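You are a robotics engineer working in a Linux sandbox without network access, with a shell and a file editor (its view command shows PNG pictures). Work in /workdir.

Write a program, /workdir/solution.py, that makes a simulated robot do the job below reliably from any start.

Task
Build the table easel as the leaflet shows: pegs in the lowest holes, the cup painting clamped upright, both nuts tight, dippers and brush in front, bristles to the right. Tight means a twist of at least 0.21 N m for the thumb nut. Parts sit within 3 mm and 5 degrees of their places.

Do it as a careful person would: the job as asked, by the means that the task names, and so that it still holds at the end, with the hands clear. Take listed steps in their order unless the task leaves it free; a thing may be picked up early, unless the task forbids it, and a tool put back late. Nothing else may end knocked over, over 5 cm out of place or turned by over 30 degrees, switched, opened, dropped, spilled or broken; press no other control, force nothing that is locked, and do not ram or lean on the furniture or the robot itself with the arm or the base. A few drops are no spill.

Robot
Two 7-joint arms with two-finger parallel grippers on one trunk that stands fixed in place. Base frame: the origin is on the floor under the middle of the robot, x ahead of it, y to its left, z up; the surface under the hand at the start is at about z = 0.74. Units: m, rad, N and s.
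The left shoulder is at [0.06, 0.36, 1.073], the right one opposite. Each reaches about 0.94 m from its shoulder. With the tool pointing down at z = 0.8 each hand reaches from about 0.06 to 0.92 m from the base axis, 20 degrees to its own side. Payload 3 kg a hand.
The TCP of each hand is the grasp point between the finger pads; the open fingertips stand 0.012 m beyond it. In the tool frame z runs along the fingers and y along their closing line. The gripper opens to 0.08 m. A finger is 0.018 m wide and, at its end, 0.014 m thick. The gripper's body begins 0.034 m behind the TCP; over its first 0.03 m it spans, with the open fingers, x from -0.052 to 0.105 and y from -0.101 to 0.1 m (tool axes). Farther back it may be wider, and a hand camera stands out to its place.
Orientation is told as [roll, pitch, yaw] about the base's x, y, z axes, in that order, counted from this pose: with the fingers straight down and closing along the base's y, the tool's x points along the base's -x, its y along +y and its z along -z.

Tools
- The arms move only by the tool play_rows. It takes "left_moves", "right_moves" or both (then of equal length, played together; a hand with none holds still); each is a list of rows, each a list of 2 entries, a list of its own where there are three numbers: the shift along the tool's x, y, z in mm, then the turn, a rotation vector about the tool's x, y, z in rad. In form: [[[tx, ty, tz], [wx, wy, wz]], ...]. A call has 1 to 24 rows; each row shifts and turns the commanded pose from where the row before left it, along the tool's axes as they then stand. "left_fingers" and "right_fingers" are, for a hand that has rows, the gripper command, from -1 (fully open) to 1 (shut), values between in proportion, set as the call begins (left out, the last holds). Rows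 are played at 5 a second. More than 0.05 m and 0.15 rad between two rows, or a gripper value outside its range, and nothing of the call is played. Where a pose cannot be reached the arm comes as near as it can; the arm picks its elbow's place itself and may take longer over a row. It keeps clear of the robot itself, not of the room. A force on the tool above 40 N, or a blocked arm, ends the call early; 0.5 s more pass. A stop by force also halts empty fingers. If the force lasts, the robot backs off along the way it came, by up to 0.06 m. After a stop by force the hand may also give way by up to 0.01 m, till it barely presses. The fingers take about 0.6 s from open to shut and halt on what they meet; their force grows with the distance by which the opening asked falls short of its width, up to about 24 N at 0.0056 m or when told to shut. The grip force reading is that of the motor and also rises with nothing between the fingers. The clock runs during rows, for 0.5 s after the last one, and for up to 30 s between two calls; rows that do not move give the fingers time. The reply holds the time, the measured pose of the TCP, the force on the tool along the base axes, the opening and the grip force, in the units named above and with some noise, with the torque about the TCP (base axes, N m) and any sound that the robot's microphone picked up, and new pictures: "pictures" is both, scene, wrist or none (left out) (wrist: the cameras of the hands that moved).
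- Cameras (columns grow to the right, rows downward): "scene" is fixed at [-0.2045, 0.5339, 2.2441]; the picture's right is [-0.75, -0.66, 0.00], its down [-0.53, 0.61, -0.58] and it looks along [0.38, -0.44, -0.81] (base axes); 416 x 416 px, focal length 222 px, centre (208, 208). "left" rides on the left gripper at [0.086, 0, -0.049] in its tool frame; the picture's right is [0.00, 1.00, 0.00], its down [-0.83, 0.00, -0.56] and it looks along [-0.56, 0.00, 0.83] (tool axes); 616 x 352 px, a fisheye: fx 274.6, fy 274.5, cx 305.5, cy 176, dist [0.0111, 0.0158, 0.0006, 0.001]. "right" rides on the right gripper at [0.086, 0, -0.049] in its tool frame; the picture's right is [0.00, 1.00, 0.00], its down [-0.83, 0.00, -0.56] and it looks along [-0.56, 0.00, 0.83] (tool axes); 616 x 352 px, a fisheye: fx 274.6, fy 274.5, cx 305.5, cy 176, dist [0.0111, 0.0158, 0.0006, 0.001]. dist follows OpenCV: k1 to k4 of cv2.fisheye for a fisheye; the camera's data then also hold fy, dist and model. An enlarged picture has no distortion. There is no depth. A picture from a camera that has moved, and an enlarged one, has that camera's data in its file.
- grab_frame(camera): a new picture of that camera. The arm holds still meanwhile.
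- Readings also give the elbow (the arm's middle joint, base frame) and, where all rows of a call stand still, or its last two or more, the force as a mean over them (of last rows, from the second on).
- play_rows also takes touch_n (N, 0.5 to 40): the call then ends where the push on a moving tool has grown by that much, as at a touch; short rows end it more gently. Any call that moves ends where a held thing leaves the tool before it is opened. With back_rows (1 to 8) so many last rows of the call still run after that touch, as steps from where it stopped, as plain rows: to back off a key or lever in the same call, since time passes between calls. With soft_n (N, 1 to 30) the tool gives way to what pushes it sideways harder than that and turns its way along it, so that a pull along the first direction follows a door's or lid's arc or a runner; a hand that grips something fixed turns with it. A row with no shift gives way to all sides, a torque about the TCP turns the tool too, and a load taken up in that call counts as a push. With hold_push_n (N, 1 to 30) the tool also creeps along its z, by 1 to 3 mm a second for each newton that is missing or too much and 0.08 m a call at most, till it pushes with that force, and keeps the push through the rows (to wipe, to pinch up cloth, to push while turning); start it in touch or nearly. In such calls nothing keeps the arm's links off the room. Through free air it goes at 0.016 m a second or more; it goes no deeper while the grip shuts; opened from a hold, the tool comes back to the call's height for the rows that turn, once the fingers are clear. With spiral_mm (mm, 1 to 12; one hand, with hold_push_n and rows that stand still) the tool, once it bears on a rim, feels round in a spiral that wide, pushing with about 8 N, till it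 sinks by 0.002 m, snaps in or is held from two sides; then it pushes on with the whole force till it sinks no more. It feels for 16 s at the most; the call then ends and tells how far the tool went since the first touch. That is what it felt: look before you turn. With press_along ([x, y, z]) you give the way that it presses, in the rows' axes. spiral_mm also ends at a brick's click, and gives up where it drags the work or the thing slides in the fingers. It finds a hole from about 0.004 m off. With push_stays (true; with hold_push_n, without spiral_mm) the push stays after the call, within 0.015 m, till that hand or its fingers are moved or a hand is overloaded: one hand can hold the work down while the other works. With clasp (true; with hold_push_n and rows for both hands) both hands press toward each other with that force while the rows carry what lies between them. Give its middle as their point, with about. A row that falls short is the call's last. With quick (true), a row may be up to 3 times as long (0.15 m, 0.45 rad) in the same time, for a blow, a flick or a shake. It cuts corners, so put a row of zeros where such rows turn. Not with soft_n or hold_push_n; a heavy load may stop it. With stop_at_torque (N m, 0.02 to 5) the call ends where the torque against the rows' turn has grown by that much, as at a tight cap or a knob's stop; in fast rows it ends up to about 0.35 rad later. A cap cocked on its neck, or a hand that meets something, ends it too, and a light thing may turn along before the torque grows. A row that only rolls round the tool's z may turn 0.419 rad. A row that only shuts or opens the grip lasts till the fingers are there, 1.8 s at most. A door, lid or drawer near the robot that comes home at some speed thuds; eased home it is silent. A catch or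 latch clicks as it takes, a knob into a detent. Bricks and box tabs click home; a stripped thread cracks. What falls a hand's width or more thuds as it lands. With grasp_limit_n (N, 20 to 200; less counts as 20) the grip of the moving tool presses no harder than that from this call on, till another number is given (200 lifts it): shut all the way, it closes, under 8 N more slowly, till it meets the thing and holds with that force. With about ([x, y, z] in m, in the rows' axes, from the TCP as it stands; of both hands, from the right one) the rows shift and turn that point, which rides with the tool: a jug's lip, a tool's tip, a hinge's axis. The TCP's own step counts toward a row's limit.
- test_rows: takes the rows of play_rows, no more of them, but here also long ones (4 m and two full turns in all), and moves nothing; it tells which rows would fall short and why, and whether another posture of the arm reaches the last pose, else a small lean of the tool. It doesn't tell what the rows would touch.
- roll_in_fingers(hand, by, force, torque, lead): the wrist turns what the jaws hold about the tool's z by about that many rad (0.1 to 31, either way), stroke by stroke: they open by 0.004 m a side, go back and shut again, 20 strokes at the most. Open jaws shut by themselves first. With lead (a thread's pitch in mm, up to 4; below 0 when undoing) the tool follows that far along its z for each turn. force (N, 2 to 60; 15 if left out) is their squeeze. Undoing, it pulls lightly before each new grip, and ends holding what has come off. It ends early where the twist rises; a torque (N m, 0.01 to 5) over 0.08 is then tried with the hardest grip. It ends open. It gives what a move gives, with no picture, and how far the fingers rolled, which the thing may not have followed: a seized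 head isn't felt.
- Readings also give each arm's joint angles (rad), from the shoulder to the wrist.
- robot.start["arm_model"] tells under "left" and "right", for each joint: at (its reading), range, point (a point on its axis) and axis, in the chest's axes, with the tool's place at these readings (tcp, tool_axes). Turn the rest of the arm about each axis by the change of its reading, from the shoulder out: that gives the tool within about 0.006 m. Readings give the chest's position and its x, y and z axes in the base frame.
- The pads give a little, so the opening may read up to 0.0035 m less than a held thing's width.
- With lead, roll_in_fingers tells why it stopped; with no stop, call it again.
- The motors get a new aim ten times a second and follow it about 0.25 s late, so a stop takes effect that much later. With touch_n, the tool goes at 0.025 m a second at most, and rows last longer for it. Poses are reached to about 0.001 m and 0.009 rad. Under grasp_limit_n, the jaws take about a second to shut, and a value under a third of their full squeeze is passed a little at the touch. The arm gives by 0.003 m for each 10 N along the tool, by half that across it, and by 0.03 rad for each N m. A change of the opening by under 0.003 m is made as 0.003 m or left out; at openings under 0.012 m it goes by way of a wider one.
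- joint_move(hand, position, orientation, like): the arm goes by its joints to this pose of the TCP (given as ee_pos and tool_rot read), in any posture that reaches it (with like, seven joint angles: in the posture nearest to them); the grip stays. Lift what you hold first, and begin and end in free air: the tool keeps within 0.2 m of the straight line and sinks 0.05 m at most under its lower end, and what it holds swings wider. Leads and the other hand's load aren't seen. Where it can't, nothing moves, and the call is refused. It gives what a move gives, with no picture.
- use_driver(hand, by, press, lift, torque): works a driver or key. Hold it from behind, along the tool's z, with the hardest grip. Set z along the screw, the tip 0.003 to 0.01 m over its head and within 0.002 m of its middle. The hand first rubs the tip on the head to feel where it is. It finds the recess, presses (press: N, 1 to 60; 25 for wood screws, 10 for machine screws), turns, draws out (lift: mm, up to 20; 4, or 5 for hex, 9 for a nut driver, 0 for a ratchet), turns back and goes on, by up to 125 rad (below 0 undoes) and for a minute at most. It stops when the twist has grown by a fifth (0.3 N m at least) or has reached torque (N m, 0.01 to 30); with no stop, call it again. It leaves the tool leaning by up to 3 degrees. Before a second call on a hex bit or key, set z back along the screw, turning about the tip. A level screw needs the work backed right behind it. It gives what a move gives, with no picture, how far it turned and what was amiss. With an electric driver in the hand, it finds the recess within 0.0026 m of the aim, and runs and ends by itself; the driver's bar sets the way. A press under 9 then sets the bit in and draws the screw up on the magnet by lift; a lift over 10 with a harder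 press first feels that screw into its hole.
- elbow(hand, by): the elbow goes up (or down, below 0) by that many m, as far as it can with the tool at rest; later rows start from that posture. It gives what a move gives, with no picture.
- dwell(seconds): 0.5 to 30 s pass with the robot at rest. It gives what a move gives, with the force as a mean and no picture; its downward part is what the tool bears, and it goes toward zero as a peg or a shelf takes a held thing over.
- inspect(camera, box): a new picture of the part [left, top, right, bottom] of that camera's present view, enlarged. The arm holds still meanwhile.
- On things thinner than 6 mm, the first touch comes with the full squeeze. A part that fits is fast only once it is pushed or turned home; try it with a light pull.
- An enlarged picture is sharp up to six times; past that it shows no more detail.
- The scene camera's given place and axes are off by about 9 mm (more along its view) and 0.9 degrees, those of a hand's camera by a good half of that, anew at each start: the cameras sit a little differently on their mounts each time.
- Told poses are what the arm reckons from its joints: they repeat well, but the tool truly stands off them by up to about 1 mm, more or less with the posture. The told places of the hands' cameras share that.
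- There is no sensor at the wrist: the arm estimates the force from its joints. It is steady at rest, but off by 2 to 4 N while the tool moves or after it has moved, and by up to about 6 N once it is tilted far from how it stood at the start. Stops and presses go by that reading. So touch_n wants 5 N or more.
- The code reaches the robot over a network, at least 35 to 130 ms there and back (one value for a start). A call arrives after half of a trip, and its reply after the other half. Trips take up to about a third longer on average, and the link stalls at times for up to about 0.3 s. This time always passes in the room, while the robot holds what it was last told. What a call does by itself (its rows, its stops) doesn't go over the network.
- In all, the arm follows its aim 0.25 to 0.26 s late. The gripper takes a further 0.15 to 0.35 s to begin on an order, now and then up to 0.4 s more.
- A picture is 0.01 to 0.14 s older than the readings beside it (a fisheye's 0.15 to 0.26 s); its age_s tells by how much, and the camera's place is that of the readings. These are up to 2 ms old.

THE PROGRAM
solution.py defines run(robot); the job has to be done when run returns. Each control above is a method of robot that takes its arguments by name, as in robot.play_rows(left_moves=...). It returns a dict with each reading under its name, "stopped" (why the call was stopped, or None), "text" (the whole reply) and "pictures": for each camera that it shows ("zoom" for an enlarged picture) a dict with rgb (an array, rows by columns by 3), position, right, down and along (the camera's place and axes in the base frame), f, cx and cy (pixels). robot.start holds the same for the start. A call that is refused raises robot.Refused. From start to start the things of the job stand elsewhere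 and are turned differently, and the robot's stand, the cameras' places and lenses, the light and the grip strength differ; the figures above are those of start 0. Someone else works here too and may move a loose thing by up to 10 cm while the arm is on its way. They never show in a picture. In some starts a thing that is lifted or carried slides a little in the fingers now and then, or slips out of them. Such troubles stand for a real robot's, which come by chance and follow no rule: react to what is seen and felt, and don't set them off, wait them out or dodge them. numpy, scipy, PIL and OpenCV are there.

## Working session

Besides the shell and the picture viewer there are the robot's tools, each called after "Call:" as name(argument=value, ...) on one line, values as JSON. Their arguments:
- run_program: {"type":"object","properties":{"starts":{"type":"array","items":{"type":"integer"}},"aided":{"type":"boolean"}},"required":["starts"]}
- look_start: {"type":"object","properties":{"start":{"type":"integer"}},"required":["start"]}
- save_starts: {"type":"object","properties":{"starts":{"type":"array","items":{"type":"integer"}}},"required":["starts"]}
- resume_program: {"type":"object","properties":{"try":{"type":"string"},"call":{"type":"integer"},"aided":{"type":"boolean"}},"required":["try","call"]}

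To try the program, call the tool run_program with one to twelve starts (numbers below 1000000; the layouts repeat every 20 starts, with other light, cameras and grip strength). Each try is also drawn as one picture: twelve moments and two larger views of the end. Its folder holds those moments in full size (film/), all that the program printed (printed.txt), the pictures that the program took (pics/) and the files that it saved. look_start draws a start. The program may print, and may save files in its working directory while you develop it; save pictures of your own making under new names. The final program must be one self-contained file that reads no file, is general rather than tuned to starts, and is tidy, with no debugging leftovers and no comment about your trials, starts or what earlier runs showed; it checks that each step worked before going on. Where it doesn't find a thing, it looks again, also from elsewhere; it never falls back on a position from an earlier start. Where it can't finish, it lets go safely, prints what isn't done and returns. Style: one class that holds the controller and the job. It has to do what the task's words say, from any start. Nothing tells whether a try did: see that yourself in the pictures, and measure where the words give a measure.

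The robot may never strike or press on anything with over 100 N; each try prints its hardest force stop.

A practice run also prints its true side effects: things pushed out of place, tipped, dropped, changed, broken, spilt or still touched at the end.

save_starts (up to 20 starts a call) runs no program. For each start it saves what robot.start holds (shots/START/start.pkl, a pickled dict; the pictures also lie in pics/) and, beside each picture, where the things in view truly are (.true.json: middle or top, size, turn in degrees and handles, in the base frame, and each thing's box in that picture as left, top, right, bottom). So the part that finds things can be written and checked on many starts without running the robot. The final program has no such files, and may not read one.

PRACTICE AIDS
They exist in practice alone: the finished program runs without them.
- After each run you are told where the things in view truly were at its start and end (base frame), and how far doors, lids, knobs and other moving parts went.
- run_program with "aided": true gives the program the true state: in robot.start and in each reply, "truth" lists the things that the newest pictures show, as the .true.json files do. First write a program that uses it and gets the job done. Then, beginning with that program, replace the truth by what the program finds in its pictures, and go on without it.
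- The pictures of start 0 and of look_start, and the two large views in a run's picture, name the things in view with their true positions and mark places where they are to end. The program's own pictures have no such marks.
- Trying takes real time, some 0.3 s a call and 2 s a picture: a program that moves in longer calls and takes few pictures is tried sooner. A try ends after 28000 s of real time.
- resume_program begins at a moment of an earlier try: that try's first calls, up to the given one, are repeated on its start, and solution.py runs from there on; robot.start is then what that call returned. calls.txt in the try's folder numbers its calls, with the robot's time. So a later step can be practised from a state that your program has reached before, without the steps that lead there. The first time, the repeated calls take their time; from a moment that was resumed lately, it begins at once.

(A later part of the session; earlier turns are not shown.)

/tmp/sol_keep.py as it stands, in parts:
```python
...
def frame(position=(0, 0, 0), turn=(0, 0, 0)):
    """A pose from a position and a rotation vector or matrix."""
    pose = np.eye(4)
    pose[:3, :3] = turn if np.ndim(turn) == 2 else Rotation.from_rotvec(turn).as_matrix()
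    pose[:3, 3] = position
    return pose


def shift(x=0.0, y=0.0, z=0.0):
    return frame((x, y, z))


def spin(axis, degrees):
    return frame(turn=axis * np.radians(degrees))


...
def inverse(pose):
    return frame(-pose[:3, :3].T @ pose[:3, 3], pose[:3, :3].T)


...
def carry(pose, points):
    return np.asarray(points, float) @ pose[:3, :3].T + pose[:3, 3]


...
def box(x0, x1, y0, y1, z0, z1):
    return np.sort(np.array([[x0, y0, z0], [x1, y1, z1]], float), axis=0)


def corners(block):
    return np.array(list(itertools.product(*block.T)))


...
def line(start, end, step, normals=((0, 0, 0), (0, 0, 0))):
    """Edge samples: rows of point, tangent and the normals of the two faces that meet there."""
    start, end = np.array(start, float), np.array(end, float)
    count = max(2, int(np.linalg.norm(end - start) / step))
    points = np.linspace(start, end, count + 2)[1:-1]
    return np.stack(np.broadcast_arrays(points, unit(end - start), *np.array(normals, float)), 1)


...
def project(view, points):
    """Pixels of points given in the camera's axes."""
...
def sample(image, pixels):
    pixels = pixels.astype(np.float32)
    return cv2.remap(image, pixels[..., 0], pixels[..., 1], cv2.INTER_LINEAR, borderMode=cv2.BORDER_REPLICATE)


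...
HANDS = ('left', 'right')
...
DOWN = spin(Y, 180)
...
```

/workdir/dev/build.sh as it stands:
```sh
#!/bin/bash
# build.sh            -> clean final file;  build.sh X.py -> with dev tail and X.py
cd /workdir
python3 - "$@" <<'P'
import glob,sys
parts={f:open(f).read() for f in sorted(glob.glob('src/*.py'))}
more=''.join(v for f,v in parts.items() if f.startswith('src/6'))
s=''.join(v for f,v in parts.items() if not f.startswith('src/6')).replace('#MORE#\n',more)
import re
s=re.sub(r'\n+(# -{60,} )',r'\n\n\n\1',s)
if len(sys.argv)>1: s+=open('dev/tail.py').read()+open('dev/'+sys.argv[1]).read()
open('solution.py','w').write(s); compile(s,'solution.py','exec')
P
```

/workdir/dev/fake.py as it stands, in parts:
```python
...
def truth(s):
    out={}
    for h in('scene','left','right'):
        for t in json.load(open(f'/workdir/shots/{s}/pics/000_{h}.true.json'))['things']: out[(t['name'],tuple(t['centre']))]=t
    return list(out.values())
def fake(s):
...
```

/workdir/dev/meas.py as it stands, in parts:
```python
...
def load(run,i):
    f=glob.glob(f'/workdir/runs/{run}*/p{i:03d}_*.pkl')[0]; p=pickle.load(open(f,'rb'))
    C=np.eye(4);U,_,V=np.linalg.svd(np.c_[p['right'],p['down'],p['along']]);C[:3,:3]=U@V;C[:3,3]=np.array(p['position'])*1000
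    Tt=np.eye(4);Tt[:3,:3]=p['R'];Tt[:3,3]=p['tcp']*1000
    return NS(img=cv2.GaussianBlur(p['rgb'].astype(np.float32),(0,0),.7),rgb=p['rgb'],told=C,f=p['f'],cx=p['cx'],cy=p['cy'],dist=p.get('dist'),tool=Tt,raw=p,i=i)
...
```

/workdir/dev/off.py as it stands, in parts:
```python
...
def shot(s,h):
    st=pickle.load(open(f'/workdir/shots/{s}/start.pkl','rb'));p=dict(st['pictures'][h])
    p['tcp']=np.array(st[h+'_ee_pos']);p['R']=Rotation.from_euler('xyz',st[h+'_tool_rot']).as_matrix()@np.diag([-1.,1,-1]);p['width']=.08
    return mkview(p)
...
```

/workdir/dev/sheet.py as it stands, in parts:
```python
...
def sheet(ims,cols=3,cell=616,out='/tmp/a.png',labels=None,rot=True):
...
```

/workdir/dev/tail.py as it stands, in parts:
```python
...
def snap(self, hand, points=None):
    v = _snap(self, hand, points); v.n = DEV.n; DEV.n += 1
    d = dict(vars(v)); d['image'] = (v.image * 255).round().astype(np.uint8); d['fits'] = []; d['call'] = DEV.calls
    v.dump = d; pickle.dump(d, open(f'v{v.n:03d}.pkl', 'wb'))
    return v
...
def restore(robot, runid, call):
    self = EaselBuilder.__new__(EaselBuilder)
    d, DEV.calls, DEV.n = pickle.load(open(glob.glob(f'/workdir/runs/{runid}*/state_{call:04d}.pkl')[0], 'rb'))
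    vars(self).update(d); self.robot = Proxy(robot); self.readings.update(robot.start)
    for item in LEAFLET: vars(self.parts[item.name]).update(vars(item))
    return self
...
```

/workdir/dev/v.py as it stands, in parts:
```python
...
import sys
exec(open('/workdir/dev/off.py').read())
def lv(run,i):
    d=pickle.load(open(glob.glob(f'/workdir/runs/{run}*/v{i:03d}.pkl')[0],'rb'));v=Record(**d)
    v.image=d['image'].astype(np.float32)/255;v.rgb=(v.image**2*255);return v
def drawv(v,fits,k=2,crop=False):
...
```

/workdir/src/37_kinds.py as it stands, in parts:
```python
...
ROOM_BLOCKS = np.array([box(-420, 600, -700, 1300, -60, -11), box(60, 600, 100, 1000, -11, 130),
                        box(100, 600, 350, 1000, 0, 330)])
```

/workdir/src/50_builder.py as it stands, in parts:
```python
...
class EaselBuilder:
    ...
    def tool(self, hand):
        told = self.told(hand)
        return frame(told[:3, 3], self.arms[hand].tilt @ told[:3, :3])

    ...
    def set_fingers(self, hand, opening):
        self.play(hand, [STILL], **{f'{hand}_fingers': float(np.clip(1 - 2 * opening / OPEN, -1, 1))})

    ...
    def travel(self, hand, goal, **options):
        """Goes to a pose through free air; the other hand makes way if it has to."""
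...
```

View /workdir/start0/pics/000_scene.png

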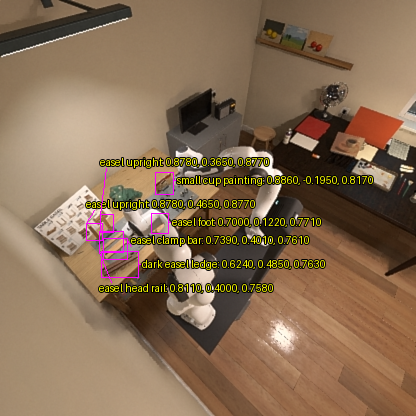

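View /workdir/start0/pics/000_left.png

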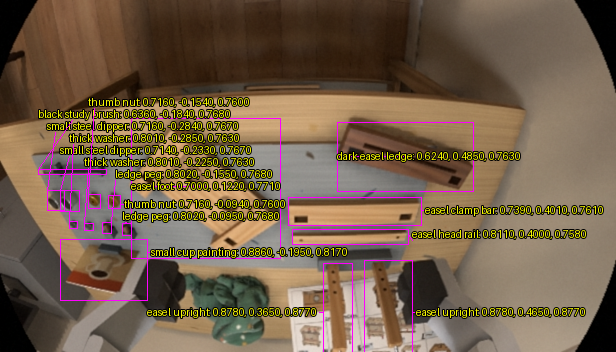

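View /workdir/start0/pics/000_right.png

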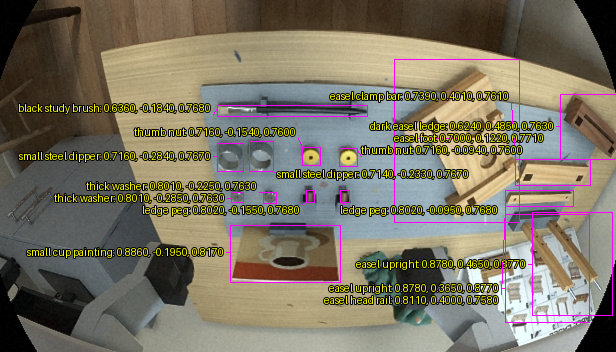

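```bash
cd /workdir; ls runs/003_start0 runs/003_start0/pics | head -80; cat runs/010_start16/printed.txt | head -80; cat dev/sheet.py; python3 - <<'E'
import json
for t in json.load(open('/workdir/shots/0/pics/000_right.true.json'))['things']: print(t)
for t in json.load(open('/workdir/shots/0/pics/000_left.true.json'))['things']: print(t)
E
```

```text
runs/003_start0:
calls.txt
film
film.png
pics
printed.txt
solution.py

runs/003_start0/pics:
000_left.json
000_left.png
000_right.json
000_right.png
000_scene.json
000_scene.png
001_left.json
001_left.png
002_zoom.json
002_zoom.png
004_left.json
004_left.png
006_zoom.json
006_zoom.png
007_zoom.json
007_zoom.png
[0]    detect [0.73 0.73 0.38 0.35 0.34 0.32]
[0] tray [ 840.95 -402.63  752.  ] [ 0.    0.   -5.05]
[0]    detect [0.78 0.48 0.4  0.37 0.35 0.32]
[0] found foot [ 690.55 -133.97  759.59] [-0.34 -0.18 65.74]
[3]    fit v0 FOOT score 0.91 n 857 change [ 3.11 -6.04  3.7   0.35 -0.17 -0.17]
[5]    fit v1 FOOT score 0.91 n 761 change [ -1.02 -11.59   2.51   0.31   0.52  -0.08]
[7]    fit v2 FOOT score 0.91 n 952 change [-9.78 -6.5  -2.01  0.64  0.54 -0.07]
[9]    fit v3 FOOT score 0.86 n 864 change [-3.8  -3.69  3.26  0.58  0.4  -0.13]
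[12]    fit v4 FOOT score 0.88 n 917 change [ 0.76  2.51  0.12  0.62 -0.02 -0.07]
[14]    fit v5 FOOT score 0.93 n 869 change [ 2.27 -2.3   3.67  0.53 -0.22 -0.09]
[14] calib right [ 2.18 -0.58 10.76] [-7.39  1.08 -4.08] tilt [-1.52  0.47  2.85] foot [ 695.53 -135.77  752.66] [-0.01 -0.01 66.04] res [0.86 1.6  0.45 2.26 1.98 1.19]
[18]    fit v6 FOOT score 0.83 n 834 change [-3.34 -0.48 11.81  0.39  0.28 -0.4 ]
[20]    fit v7 FOOT score 0.86 n 857 change [-1.67 -2.93 11.78 -0.06  0.42 -0.48]
[22]    fit v8 FOOT score 0.82 n 999 change [ 6.47 -2.17  9.54 -0.5   0.25 -0.23]
[24]    fit v9 FOOT score 0.86 n 959 change [ 7.24  5.14  7.21 -0.48 -0.09 -0.13]
[26]    fit v10 FOOT score 0.89 n 849 change [ 1.08  6.49  9.17 -0.25 -0.33 -0.29]
[28]    fit v11 FOOT score 0.84 n 915 change [-4.55  5.41  9.21  0.16 -0.35 -0.29]
[28] calib left [-1.2  -0.34 12.22] [ 3.24 -2.8  -5.38] tilt [ 0.73  2.39 -1.18] foot [ 695.55 -136.24  751.73] [-0.01  0.01 65.85] res [1.03 0.96 0.72 0.67 0.41 1.4 ]
[30]    detect [0.69 0.69 0.69 0.39 0.32 0.28]
[30] tray [ 848.73 -398.21  752.  ] [ 0.    0.   -4.75]
[31]    detect [0.89 0.83 0.54 0.46 0.41 0.4 ]
[31] found right nut [ 681.5  -344.77  752.75] [-0.27  0.49 -0.  ]
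[31]    detect [0.89 0.83 0.54 0.46 0.41 0.4 ]
[31] found left nut [ 686.15 -285.23  753.09] [-0.2  0.5 -0. ]
[31]    detect [0.73 0.66 0.37 0.3  0.3  0.27]
[31] found right dipper [ 671.77 -474.19  751.54] [ 0.05 -0.45 -0.  ]
[31]    detect [0.73 0.66 0.37 0.3  0.3  0.27]
[31] found left dipper [ 675.67 -414.34  752.37] [-0.21  0.87 -0.  ]
[33]    detect [0.56 0.52 0.51 0.4  0.39 0.36]
[33]    fit v14 LEDGE score 0.52 n 596 change [ 0.    0.11  0.48 -0.06  0.29  0.01]
[33] found ledge [615.42 296.61 762.5 ] [  1.22   2.22 176.91]
[33]    detect [0.81 0.68 0.56 0.53 0.41 0.4 ]
[33]    fit v14 CLAMP score 0.73 n 436 change [ 0.09 -0.02 -0.2   0.02 -0.27  0.02]
[33] found clamp [748.66 273.45 750.69] [ -0.37   0.53 171.3 ]
[33]    detect [0.94 0.72 0.69 0.53 0.51 0.49]
[33] found rail [820.79 200.27 751.26] [  0.08   0.83 175.  ]
[33] === STATE survey robot time 72.6 real 54
[35]    >> play_rows the left forearm leant on something, up to 18 N
[35]    >> play_rows stops so far: 1
[35]    >> play_rows stopped in row 6 (left hand): the arm was blocked (forearm on something outside); the commanded pose is now the measured one
[35]    STOP stopped in row 6 (left hand): the arm was blocked (forearm on something outside); the commanded pose is now the measured one
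Traceback (most recent call last):
  File "solution.py", line 1046, in run
    b.travel('left', ori((450,330,1000),-90,56))
    ~~~~~~~~^^^^^^^^^^^^^^^^^^^^^^^^^^^^^^^^^^^^
  File "solution.py", line 746, in travel
    self.move(hand, poses, 49, **options)
    ~~~~~~~~~^^^^^^^^^^^^^^^^^^^^^^^^^^^^
  File "solution.py", line 663, in move
    raise RuntimeError(f'the {hand} hand did not get there ({stopped or "it fell short"})')
RuntimeError: the left hand did not get there (stopped in row 6 (left hand): the arm was blocked (forearm on something outside); the commanded pose is now the measured one)
import sys,pickle,glob,cv2,numpy as np
def sheet(ims,cols=3,cell=616,out='/tmp/a.png',labels=None,rot=True):
    T=[]
    for i,im in enumerate(ims):
        if rot: im=cv2.rotate(im,cv2.ROTATE_180)
        k=cell/max(im.shape[:2]); im=cv2.resize(im,None,fx=k,fy=k,interpolation=cv2.INTER_AREA if k<1 else cv2.INTER_CUBIC)
        if labels: cv2.putText(im,labels[i],(3,14),0,.5,(0,255,255),1)
        T.append(im)
    rows=[]
    for i in range(0,len(T),cols):
        H=max(t.shape[0] for t in T[i:i+cols]); r=np.zeros((H,cell*cols,3),np.uint8)
        for j,t in enumerate(T[i:i+cols]): r[:t.shape[0],j*cell:j*cell+min(cell,t.shape[1])]=t[:,:cell]
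        rows.append(r)
    cv2.imwrite(out,np.vstack(rows))
if __name__=='__main__':
    d=sys.argv[1]; idx=eval(sys.argv[2]); cols=int(sys.argv[3]) if len(sys.argv)>3 else 3; cell=int(sys.argv[4]) if len(sys.argv)>4 else 616
    F=sorted(glob.glob(glob.glob(f'/workdir/runs/{d}*')[0]+'/p*.pkl')); F=[F[i] for i in idx]
    sheet([np.ascontiguousarray(pickle.load(open(f,'rb'))['rgb'][...,::-1]) for f in F],cols,cell,labels=[f.split('/')[-1][:-4] for f in F],out=sys.argv[5] if len(sys.argv)>5 else '/tmp/a.png')
{'name': 'easel foot', 'centre': [0.7, 0.122, 0.771], 'size': [0.24, 0.16, 0.039], 'yaw': -139.0, 'tilt': 0, 'foot_top_z': [0.752, 0.791], 'box': [394, 59, 519, 222]}
{'name': 'easel upright', 'centre': [0.878, 0.465, 0.877], 'size': [0.024, 0.016, 0.243], 'yaw': -90.0, 'tilt': 0, 'foot_top_z': [0.756, 0.999], 'box': [532, 212, 612, 315]}
{'name': 'ledge peg', 'centre': [0.802, -0.095, 0.768], 'size': [0.014, 0.014, 0.038], 'yaw': -90.0, 'tilt': 93, 'foot_top_z': [0.76, 0.775], 'box': [340, 190, 349, 202]}
{'name': 'thick washer', 'centre': [0.801, -0.225, 0.763], 'size': [0.022, 0.022, 0.003], 'yaw': -90.0, 'tilt': 0, 'foot_top_z': [0.762, 0.765], 'box': [263, 192, 276, 203]}
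{'name': 'small steel dipper', 'centre': [0.714, -0.233, 0.767], 'size': [0.036, 0.036, 0.03], 'yaw': -11.0, 'tilt': 0, 'foot_top_z': [0.752, 0.782], 'box': [249, 141, 273, 171]}
{'name': 'easel upright', 'centre': [0.878, 0.365, 0.877], 'size': [0.024, 0.016, 0.243], 'yaw': -90.0, 'tilt': 0, 'foot_top_z': [0.756, 0.999], 'box': [505, 214, 589, 322]}
{'name': 'ledge peg', 'centre': [0.802, -0.155, 0.768], 'size': [0.014, 0.014, 0.038], 'yaw': -90.0, 'tilt': 93, 'foot_top_z': [0.76, 0.775], 'box': [306, 190, 314, 202]}
{'name': 'thick washer', 'centre': [0.801, -0.285, 0.763], 'size': [0.022, 0.022, 0.003], 'yaw': -90.0, 'tilt': 0, 'foot_top_z': [0.762, 0.765], 'box': [231, 192, 243, 202]}
{'name': 'small steel dipper', 'centre': [0.716, -0.284, 0.767], 'size': [0.036, 0.036, 0.03], 'yaw': -90.0, 'tilt': 0, 'foot_top_z': [0.752, 0.782], 'box': [217, 143, 243, 171]}
{'name': 'dark easel ledge', 'centre': [0.624, 0.485, 0.763], 'size': [0.244, 0.054, 0.022], 'yaw': -106.0, 'tilt': 0, 'foot_top_z': [0.752, 0.774], 'box': [560, 94, 622, 159]}
{'name': 'small cup painting', 'centre': [0.886, -0.195, 0.817], 'size': [0.18, 0.004, 0.13], 'yaw': -90.0, 'tilt': 0, 'foot_top_z': [0.752, 0.882], 'box': [230, 225, 340, 282]}
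{'name': 'easel clamp bar', 'centre': [0.739, 0.401, 0.761], 'size': [0.244, 0.049, 0.018], 'yaw': -90.0, 'tilt': 0, 'foot_top_z': [0.752, 0.77], 'box': [515, 159, 590, 185]}
{'name': 'easel head rail', 'centre': [0.811, 0.4, 0.758], 'size': [0.236, 0.024, 0.012], 'yaw': -90.0, 'tilt': 0, 'foot_top_z': [0.752, 0.764], 'box': [505, 190, 573, 206]}
{'name': 'black study brush', 'centre': [0.636, -0.184, 0.768], 'size': [0.22, 0.011, 0.009], 'yaw': -90.0, 'tilt': 0, 'foot_top_z': [0.764, 0.773], 'box': [217, 105, 367, 116]}
{'name': 'thumb nut', 'centre': [0.716, -0.094, 0.76], 'size': [0.028, 0.028, 0.016], 'yaw': -90.0, 'tilt': 0, 'foot_top_z': [0.752, 0.768], 'box': [339, 148, 357, 166]}
{'name': 'thumb nut', 'centre': [0.716, -0.154, 0.76], 'size': [0.028, 0.028, 0.016], 'yaw': -90.0, 'tilt': 0, 'foot_top_z': [0.752, 0.768], 'box': [302, 147, 320, 165]}
{'name': 'easel foot', 'centre': [0.7, 0.122, 0.771], 'size': [0.24, 0.16, 0.039], 'yaw': -139.0, 'tilt': 0, 'foot_top_z': [0.752, 0.791], 'box': [131, 118, 280, 258]}
{'name': 'easel upright', 'centre': [0.878, 0.465, 0.877], 'size': [0.024, 0.016, 0.243], 'yaw': -90.0, 'tilt': 0, 'foot_top_z': [0.756, 0.999], 'box': [364, 260, 412, 365]}
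{'name': 'ledge peg', 'centre': [0.802, -0.095, 0.768], 'size': [0.014, 0.014, 0.038], 'yaw': -90.0, 'tilt': 93, 'foot_top_z': [0.76, 0.775], 'box': [122, 223, 131, 235]}
{'name': 'thick washer', 'centre': [0.801, -0.225, 0.763], 'size': [0.022, 0.022, 0.003], 'yaw': -90.0, 'tilt': 0, 'foot_top_z': [0.762, 0.765], 'box': [84, 223, 93, 230]}
{'name': 'small steel dipper', 'centre': [0.714, -0.233, 0.767], 'size': [0.036, 0.036, 0.03], 'yaw': -11.0, 'tilt': 0, 'foot_top_z': [0.752, 0.782], 'box': [60, 190, 79, 211]}
{'name': 'easel upright', 'centre': [0.878, 0.365, 0.877], 'size': [0.024, 0.016, 0.243], 'yaw': -90.0, 'tilt': 0, 'foot_top_z': [0.756, 0.999], 'box': [323, 263, 352, 367]}
{'name': 'ledge peg', 'centre': [0.802, -0.155, 0.768], 'size': [0.014, 0.014, 0.038], 'yaw': -90.0, 'tilt': 93, 'foot_top_z': [0.76, 0.775], 'box': [102, 222, 111, 233]}
{'name': 'thick washer', 'centre': [0.801, -0.285, 0.763], 'size': [0.022, 0.022, 0.003], 'yaw': -90.0, 'tilt': 0, 'foot_top_z': [0.762, 0.765], 'box': [69, 221, 77, 228]}
{'name': 'small steel dipper', 'centre': [0.716, -0.284, 0.767], 'size': [0.036, 0.036, 0.03], 'yaw': -90.0, 'tilt': 0, 'foot_top_z': [0.752, 0.782], 'box': [47, 190, 64, 210]}
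{'name': 'dark easel ledge', 'centre': [0.624, 0.485, 0.763], 'size': [0.244, 0.054, 0.022], 'yaw': -106.0, 'tilt': 0, 'foot_top_z': [0.752, 0.774], 'box': [337, 122, 473, 191]}
{'name': 'small cup painting', 'centre': [0.886, -0.195, 0.817], 'size': [0.18, 0.004, 0.13], 'yaw': -90.0, 'tilt': 0, 'foot_top_z': [0.752, 0.882], 'box': [60, 239, 147, 300]}
{'name': 'easel clamp bar', 'centre': [0.739, 0.401, 0.761], 'size': [0.244, 0.049, 0.018], 'yaw': -90.0, 'tilt': 0, 'foot_top_z': [0.752, 0.77], 'box': [288, 197, 421, 225]}
{'name': 'easel head rail', 'centre': [0.811, 0.4, 0.758], 'size': [0.236, 0.024, 0.012], 'yaw': -90.0, 'tilt': 0, 'foot_top_z': [0.752, 0.764], 'box': [292, 229, 408, 244]}
{'name': 'black study brush', 'centre': [0.636, -0.184, 0.768], 'size': [0.22, 0.011, 0.009], 'yaw': -90.0, 'tilt': 0, 'foot_top_z': [0.764, 0.773], 'box': [38, 169, 106, 174]}
{'name': 'thumb nut', 'centre': [0.716, -0.094, 0.76], 'size': [0.028, 0.028, 0.016], 'yaw': -90.0, 'tilt': 0, 'foot_top_z': [0.752, 0.768], 'box': [108, 195, 120, 208]}
{'name': 'thumb nut', 'centre': [0.716, -0.154, 0.76], 'size': [0.028, 0.028, 0.016], 'yaw': -90.0, 'tilt': 0, 'foot_top_z': [0.752, 0.768], 'box': [88, 194, 100, 208]}
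```

```bash
cd /workdir; python3 - <<'E'
import cv2,sys
sys.path.insert(0,'dev')
from sheet import sheet
ims=[cv2.imread(f'runs/003_start0/pics/{n}.png') for n in ('002_zoom','006_zoom','007_zoom','004_left')]
print([i.shape for i in ims])
sheet(ims,2,800)
E
ls runs/002_start1 runs/004_start0/pics | head -40
```

```text
[(616, 616, 3), (616, 616, 3), (616, 616, 3), (352, 616, 3)]
runs/002_start1:
pics

runs/004_start0/pics:
000_left.json
000_left.png
000_right.json
000_right.png
000_scene.json
000_scene.png
003_left.json
003_left.png
004_zoom.json
004_zoom.png
005_zoom.json
005_zoom.png
006_zoom.json
006_zoom.png
007_zoom.json
007_zoom.png
008_zoom.json
008_zoom.png
009_zoom.json
009_zoom.png
014_right.json
014_right.png
015_zoom.json
015_zoom.png
017_zoom.json
017_zoom.png
021_zoom.json
021_zoom.png
023_zoom.json
023_zoom.png
026_zoom.json
026_zoom.png
027_left.json
027_left.png
```

View /tmp/a.png

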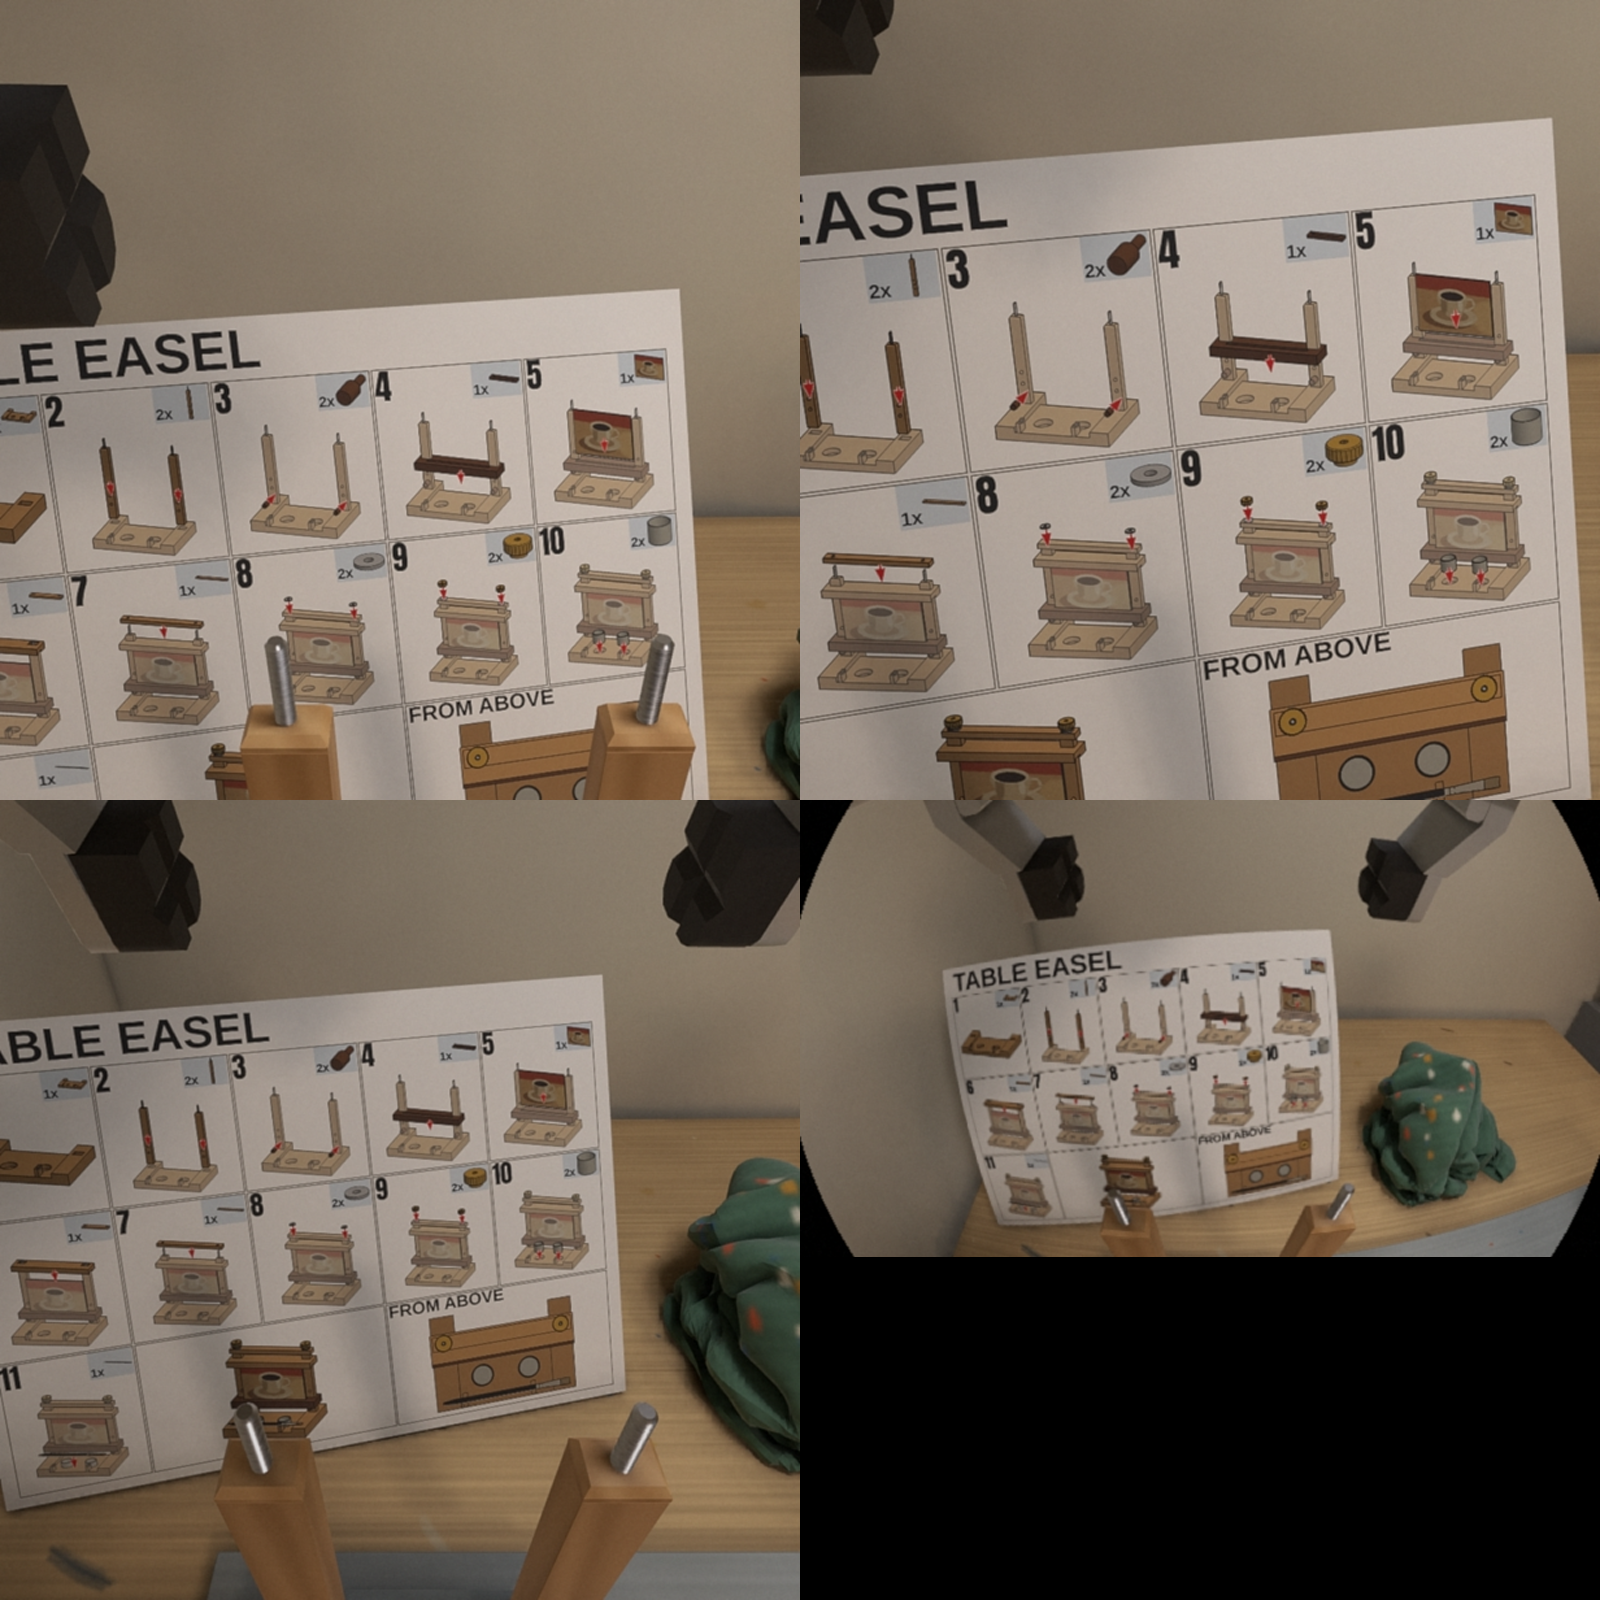

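```bash
cd /workdir; python3 - <<'E'
import cv2,sys,glob
sys.path.insert(0,'dev')
from sheet import sheet
im=cv2.rotate(cv2.imread('runs/003_start0/pics/007_zoom.png'),cv2.ROTATE_180)
c=im[370:490,315:465]
c=cv2.resize(c,None,fx=8,fy=8,interpolation=cv2.INTER_CUBIC)
cv2.imwrite('/tmp/a.png',c)
ims=[cv2.imread(f) for f in sorted(glob.glob('runs/004_start0/pics/00[4-9]_zoom.png'))]
sheet(ims,3,600,out='/tmp/b.png')
E
```

```text
(no output)
```

View /tmp/b.png

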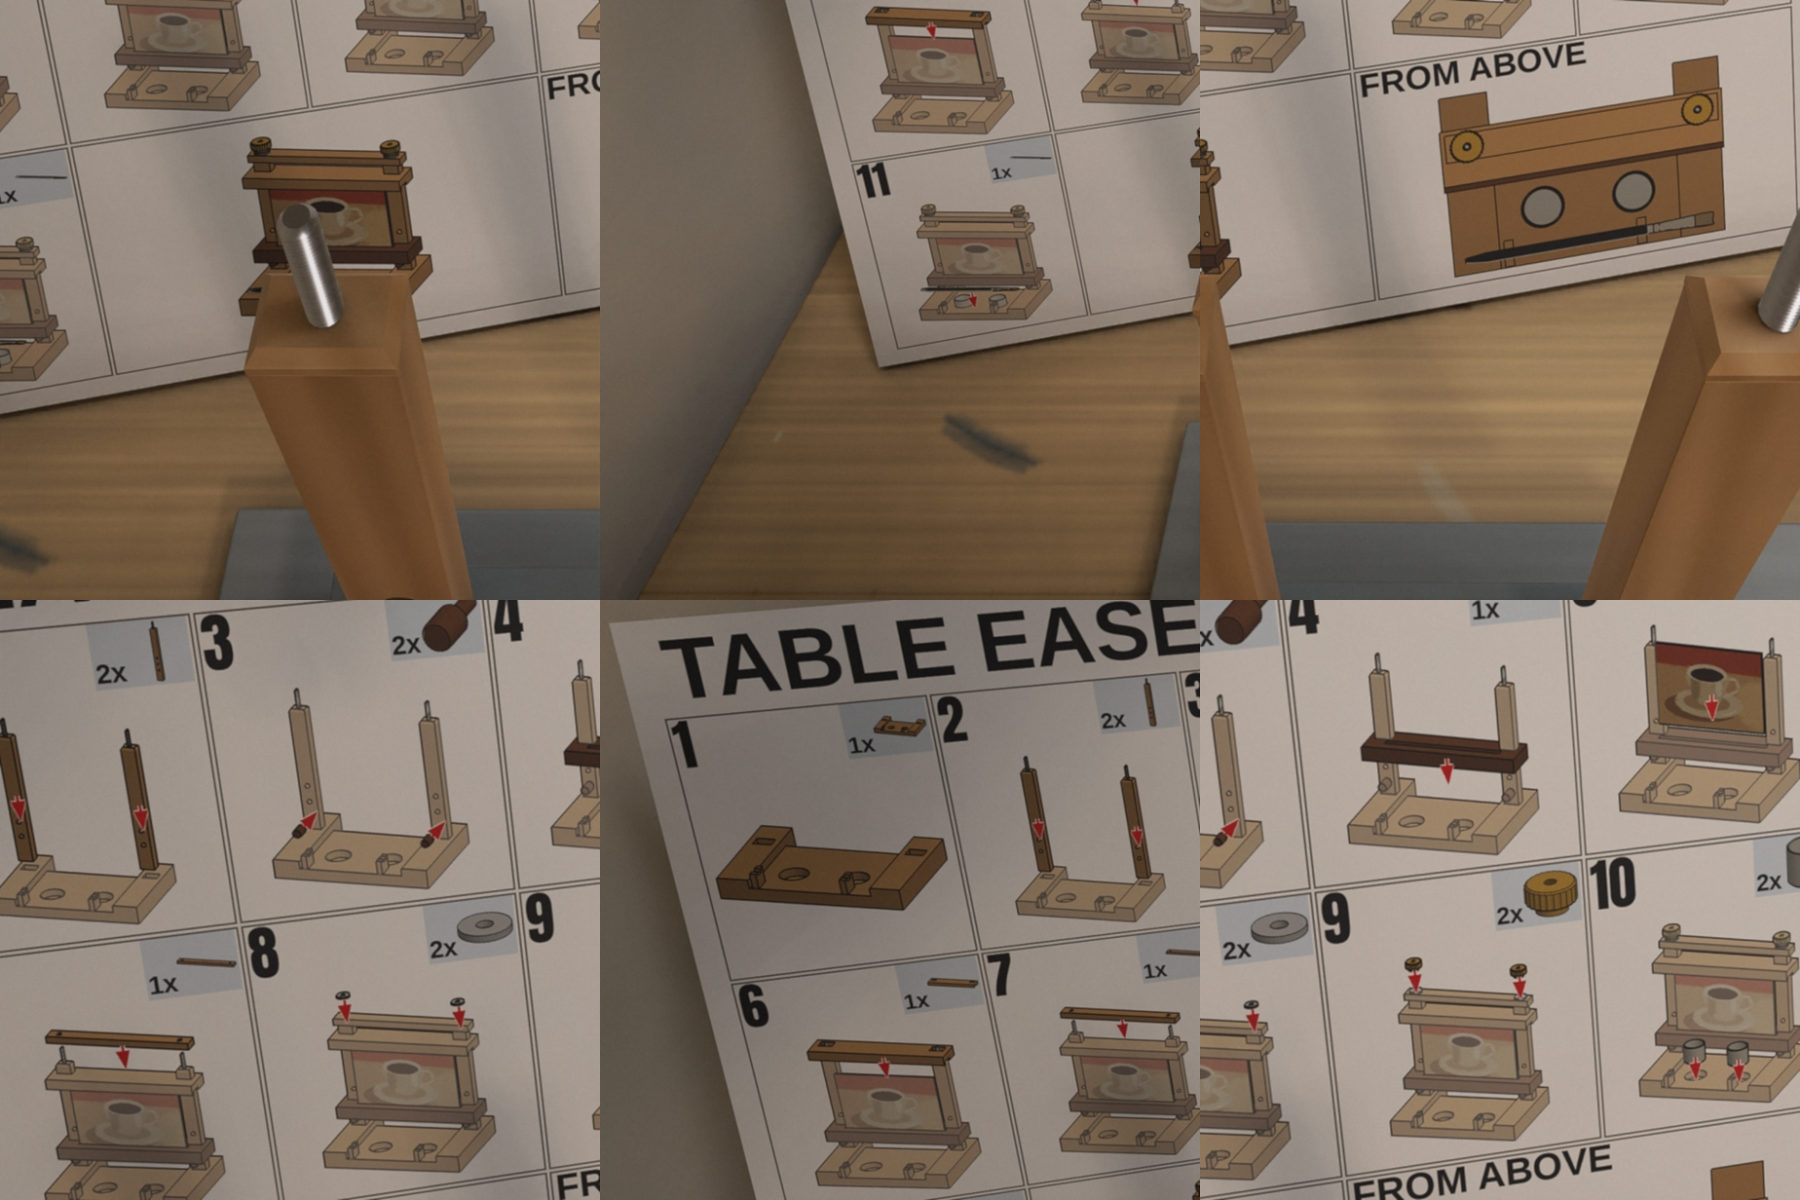

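```bash
cd /workdir; cat > /tmp/t.py <<'E'
exec(open('/workdir/dev/fake.py').read())
b=fake(0)
for h in HANDS:
    m=b.readings['arm_model'][h]
    print(h,np.array(m['range']).T,np.array(m['at']),b.arms[h].middle,b.arms[h].shoulder, sep='\n')
    print(np.array(m['point']));print(np.array(m['axis']))
E
python3 /tmp/t.py
cat > /tmp/t2.py <<'E'
exec(open('/workdir/dev/off.py').read())
# plan view of the table at table height from the first left picture, in tray axes
ims=[]
for s in (0,5,10,16):
    v=shot(s,'left');p=[t for t in truth(s) if t['name']=='small cup painting'][0]
    T=shift(p['centre'][0]*1000,p['centre'][1]*1000,752)@spin(Z,p['yaw']+90)
    gx,gy=np.meshgrid(np.arange(500,-600,-2.),np.arange(1100,-500,-2.),indexing='ij')
    P=carry(T,np.stack([gx,gy,np.full_like(gx,-12)],-1))
    im=sample(v.rgb.astype(np.float32),project(v,carry(inverse(v.camera),P)))[...,::-1]
    im=np.ascontiguousarray(((im/255)**.7*255).astype(np.uint8))
    for y in range(-400,1100,100):
        cv2.line(im,((1100-y)//2,0),((1100-y)//2,550),(0,255,255),1);cv2.putText(im,str(y),((1100-y)//2,12),0,.4,(0,0,255),1)
    for x in range(-500,500,100):
        cv2.line(im,(0,(500-x)//2),(20,(500-x)//2),(0,255,255),1);cv2.putText(im,str(x),(22,(500-x)//2),0,.4,(0,0,255),1)
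    ims.append(im)
sheet(ims,2,800,rot=False)
E
python3 /tmp/t2.py
```

```text
left
[[-2.86 -1.73 -2.86  0.1  -2.86 -0.58 -3.65]
 [ 2.86  1.73  2.86  3.04  2.86  3.12  2.08]]
[ 0.06 -0.39  0.08  2.42  0.03  1.11  0.11]
-45.000105229574864
[  60.   359.9 1073. ]
[[ 0.06  0.36  0.  ]
 [ 0.06  0.36  0.  ]
 [-0.06  0.37  0.29]
 [ 0.02  0.36  0.32]
 [ 0.39  0.31  0.23]
 [ 0.39  0.31  0.23]
 [ 0.48  0.3   0.12]]
[[ 0.    0.   -1.  ]
 [ 0.06  1.    0.  ]
 [ 0.38 -0.02 -0.92]
 [ 0.13  0.99  0.03]
 [-0.89  0.1   0.44]
 [ 0.11  0.99  0.  ]
 [-0.   -0.    1.  ]]
right
[[-2.86 -1.73 -2.86  0.1  -2.86 -0.58 -3.65]
 [ 2.86  1.73  2.86  3.04  2.86  3.12  2.08]]
[ 0.28  0.    0.07  2.01 -0.    1.13  0.35]
45.000105229574864
[  60.  -360.1 1073. ]
[[ 0.06 -0.36  0.  ]
 [ 0.06 -0.36  0.  ]
 [ 0.06 -0.36  0.32]
 [ 0.14 -0.33  0.32]
 [ 0.5  -0.2   0.23]
 [ 0.5  -0.2   0.23]
 [ 0.58 -0.17  0.12]]
[[ 0.    0.    1.  ]
 [-0.28  0.96  0.  ]
 [ 0.    0.    1.  ]
 [-0.35  0.94  0.  ]
 [ 0.85  0.31 -0.43]
 [-0.35  0.94 -0.  ]
 [ 0.   -0.   -1.  ]]
```

View /tmp/a.png

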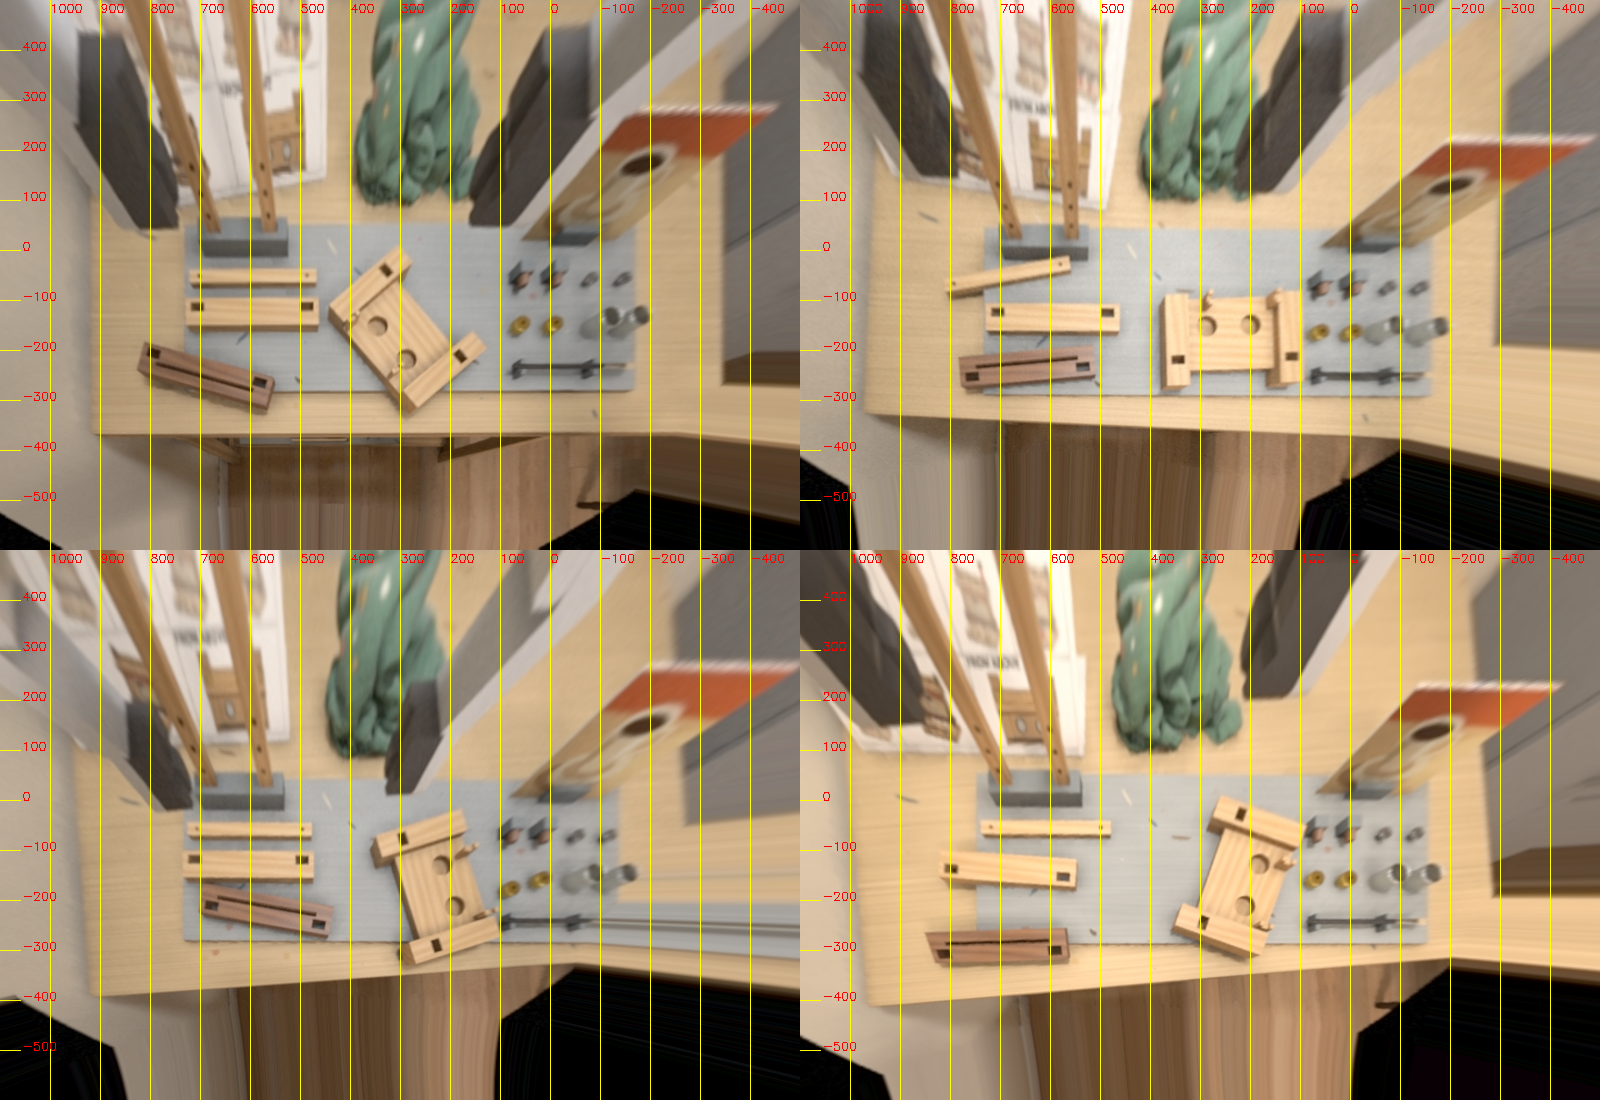

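```bash
cd /workdir; python3 - <<'E'
s=open('src/37_kinds.py').read()
s=s.replace("box(100, 600, 350, 1000, 0, 330)])","box(100, 600, 350, 1000, 0, 330), box(-1000, 600, 900, 1000, -60, 900)])")
open('src/37_kinds.py','w').write(s)
E
cat >> dev/tail.py <<'E'
def ori(p,yaw=0,pitch=0,roll=0): return frame(p)@spin(Z,yaw)@spin(X,roll)@spin(Y,-pitch)@DOWN
E
cat > dev/x.py <<'E'
def run(robot):
    b = restore(robot,'010',33)
    b.travel('right', ori((520,-380,960),70,45))
    for yaw in (0,-45,-90,-135,45,90):
        b.travel('left', ori((560,50,860),yaw))
        b.snap('right', carry(b.tool('left'), corners(box(-110,110,-110,110,-300,15))))
    b.travel('left', b.arms['left'].park)
    b.travel('right', ori((600,-130,900),0))
    b.travel('left', ori((520,200,1000),-70,25))
    for yaw in (0,45,90):
        b.travel('right', ori((600,-130,900),yaw))
        b.snap('left', carry(b.tool('right'), corners(box(-110,110,-110,110,-300,15))))
    b.set_fingers('right',20)
    b.snap('left', carry(b.tool('right'), corners(box(-40,40,-40,40,-60,15))))
    b.travel('right', ori((600,-130,900),-15))
    b.snap('left', carry(b.tool('right'), corners(box(-40,40,-40,40,-60,15))))
    b.travel('right', ori((600,-130,900),-15),right_fingers=-1)
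    b.travel('left', b.arms['left'].park)
E
dev/build.sh x.py
```

```text
(no output)
```

Call:
resume_program(try="010_start16", call=33)

```text
start 16: the program ran to its end; ended at 127 s after 30 calls; force stops 0; side effects: none; picture: runs/011_start16/film.png
truly, at the start (base frame, m): easel foot middle [0.696, -0.136, 0.771], turned -24.0 degrees; easel upright middle [0.894, 0.259, 0.877], turned -95.0 degrees; ledge peg middle [0.773, -0.292, 0.768], turned -95.0 degrees; thick washer middle [0.761, -0.422, 0.763], turned -95.0 degrees; small steel dipper middle [0.677, -0.415, 0.767], turned -95.0 degrees; easel upright middle [0.886, 0.16, 0.877], turned -95.0 degrees; ledge peg middle [0.768, -0.352, 0.768], turned -95.0 degrees; thick washer middle [0.756, -0.482, 0.763], turned -95.0 degrees; small steel dipper middle [0.672, -0.474, 0.767], turned -95.0 degrees; dark easel ledge middle [0.615, 0.301, 0.761], turned 87.0 degrees; small cup painting middle [0.849, -0.399, 0.817], turned -95.0 degrees; easel clamp bar middle [0.749, 0.273, 0.761], turned 81.0 degrees; easel head rail middle [0.822, 0.2, 0.758], turned -95.0 degrees; black study brush middle [0.6, -0.368, 0.768], turned -95.0 degrees; thumb nut middle [0.688, -0.285, 0.76], turned -95.0 degrees; thumb nut middle [0.683, -0.345, 0.76], turned -95.0 degrees
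truly, at the end (base frame, m): easel foot middle [0.696, -0.136, 0.771], turned -24.0 degrees; easel upright middle [0.894, 0.259, 0.877], turned -95.0 degrees; ledge peg middle [0.773, -0.292, 0.768], turned -95.0 degrees; thick washer middle [0.761, -0.422, 0.763], turned -95.0 degrees; small steel dipper middle [0.677, -0.415, 0.767], turned -95.0 degrees; easel upright middle [0.886, 0.16, 0.877], turned -95.0 degrees; ledge peg middle [0.768, -0.352, 0.768], turned -95.0 degrees; thick washer middle [0.756, -0.482, 0.763], turned -95.0 degrees; small steel dipper middle [0.672, -0.474, 0.767], turned -95.0 degrees; dark easel ledge middle [0.615, 0.301, 0.761], turned 87.0 degrees; small cup painting middle [0.849, -0.399, 0.817], turned -95.0 degrees; easel clamp bar middle [0.749, 0.273, 0.761], turned 81.0 degrees; easel head rail middle [0.822, 0.2, 0.758], turned -95.0 degrees; black study brush middle [0.6, -0.368, 0.768], turned -95.0 degrees; thumb nut middle [0.688, -0.285, 0.76], turned -95.0 degrees; thumb nut middle [0.683, -0.345, 0.76], turned -95.0 degrees
```

```bash
cd /workdir; cat runs/011_start16/printed.txt | head; cat > dev/hand.py <<'E'
import sys; A=sys.argv; sys.argv=A[:1]
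exec(open('/workdir/dev/v.py').read())
def wire(im,v,pose,blocks,k,col):
    for b in blocks:
        c=corners(b)
        for i in range(8):
            for j in range(i):
                if (c[i]!=c[j]).sum()==1:
                    P=np.linspace(c[i],c[j],8);u=project(v,carry(inverse(v.camera)@pose,P))
                    cv2.polylines(im,[np.round((u+.5)*k-.5).astype(np.int32)],False,col,1,cv2.LINE_AA)
if len(A)>2:
    ims=[]
    for i in eval(A[2]):
        v=lv(A[1],i);im=drawv(v,[],2)
        if len(A)>5: wire(im,v,v.other[0],v.other[1],2,(0,255,0))
        ims.append(im)
    sheet(ims,int(A[3]),int(A[4]))
E
python3 dev/hand.py 011 'range(15,21)' 3 620 w
```

```text
(no output)
```

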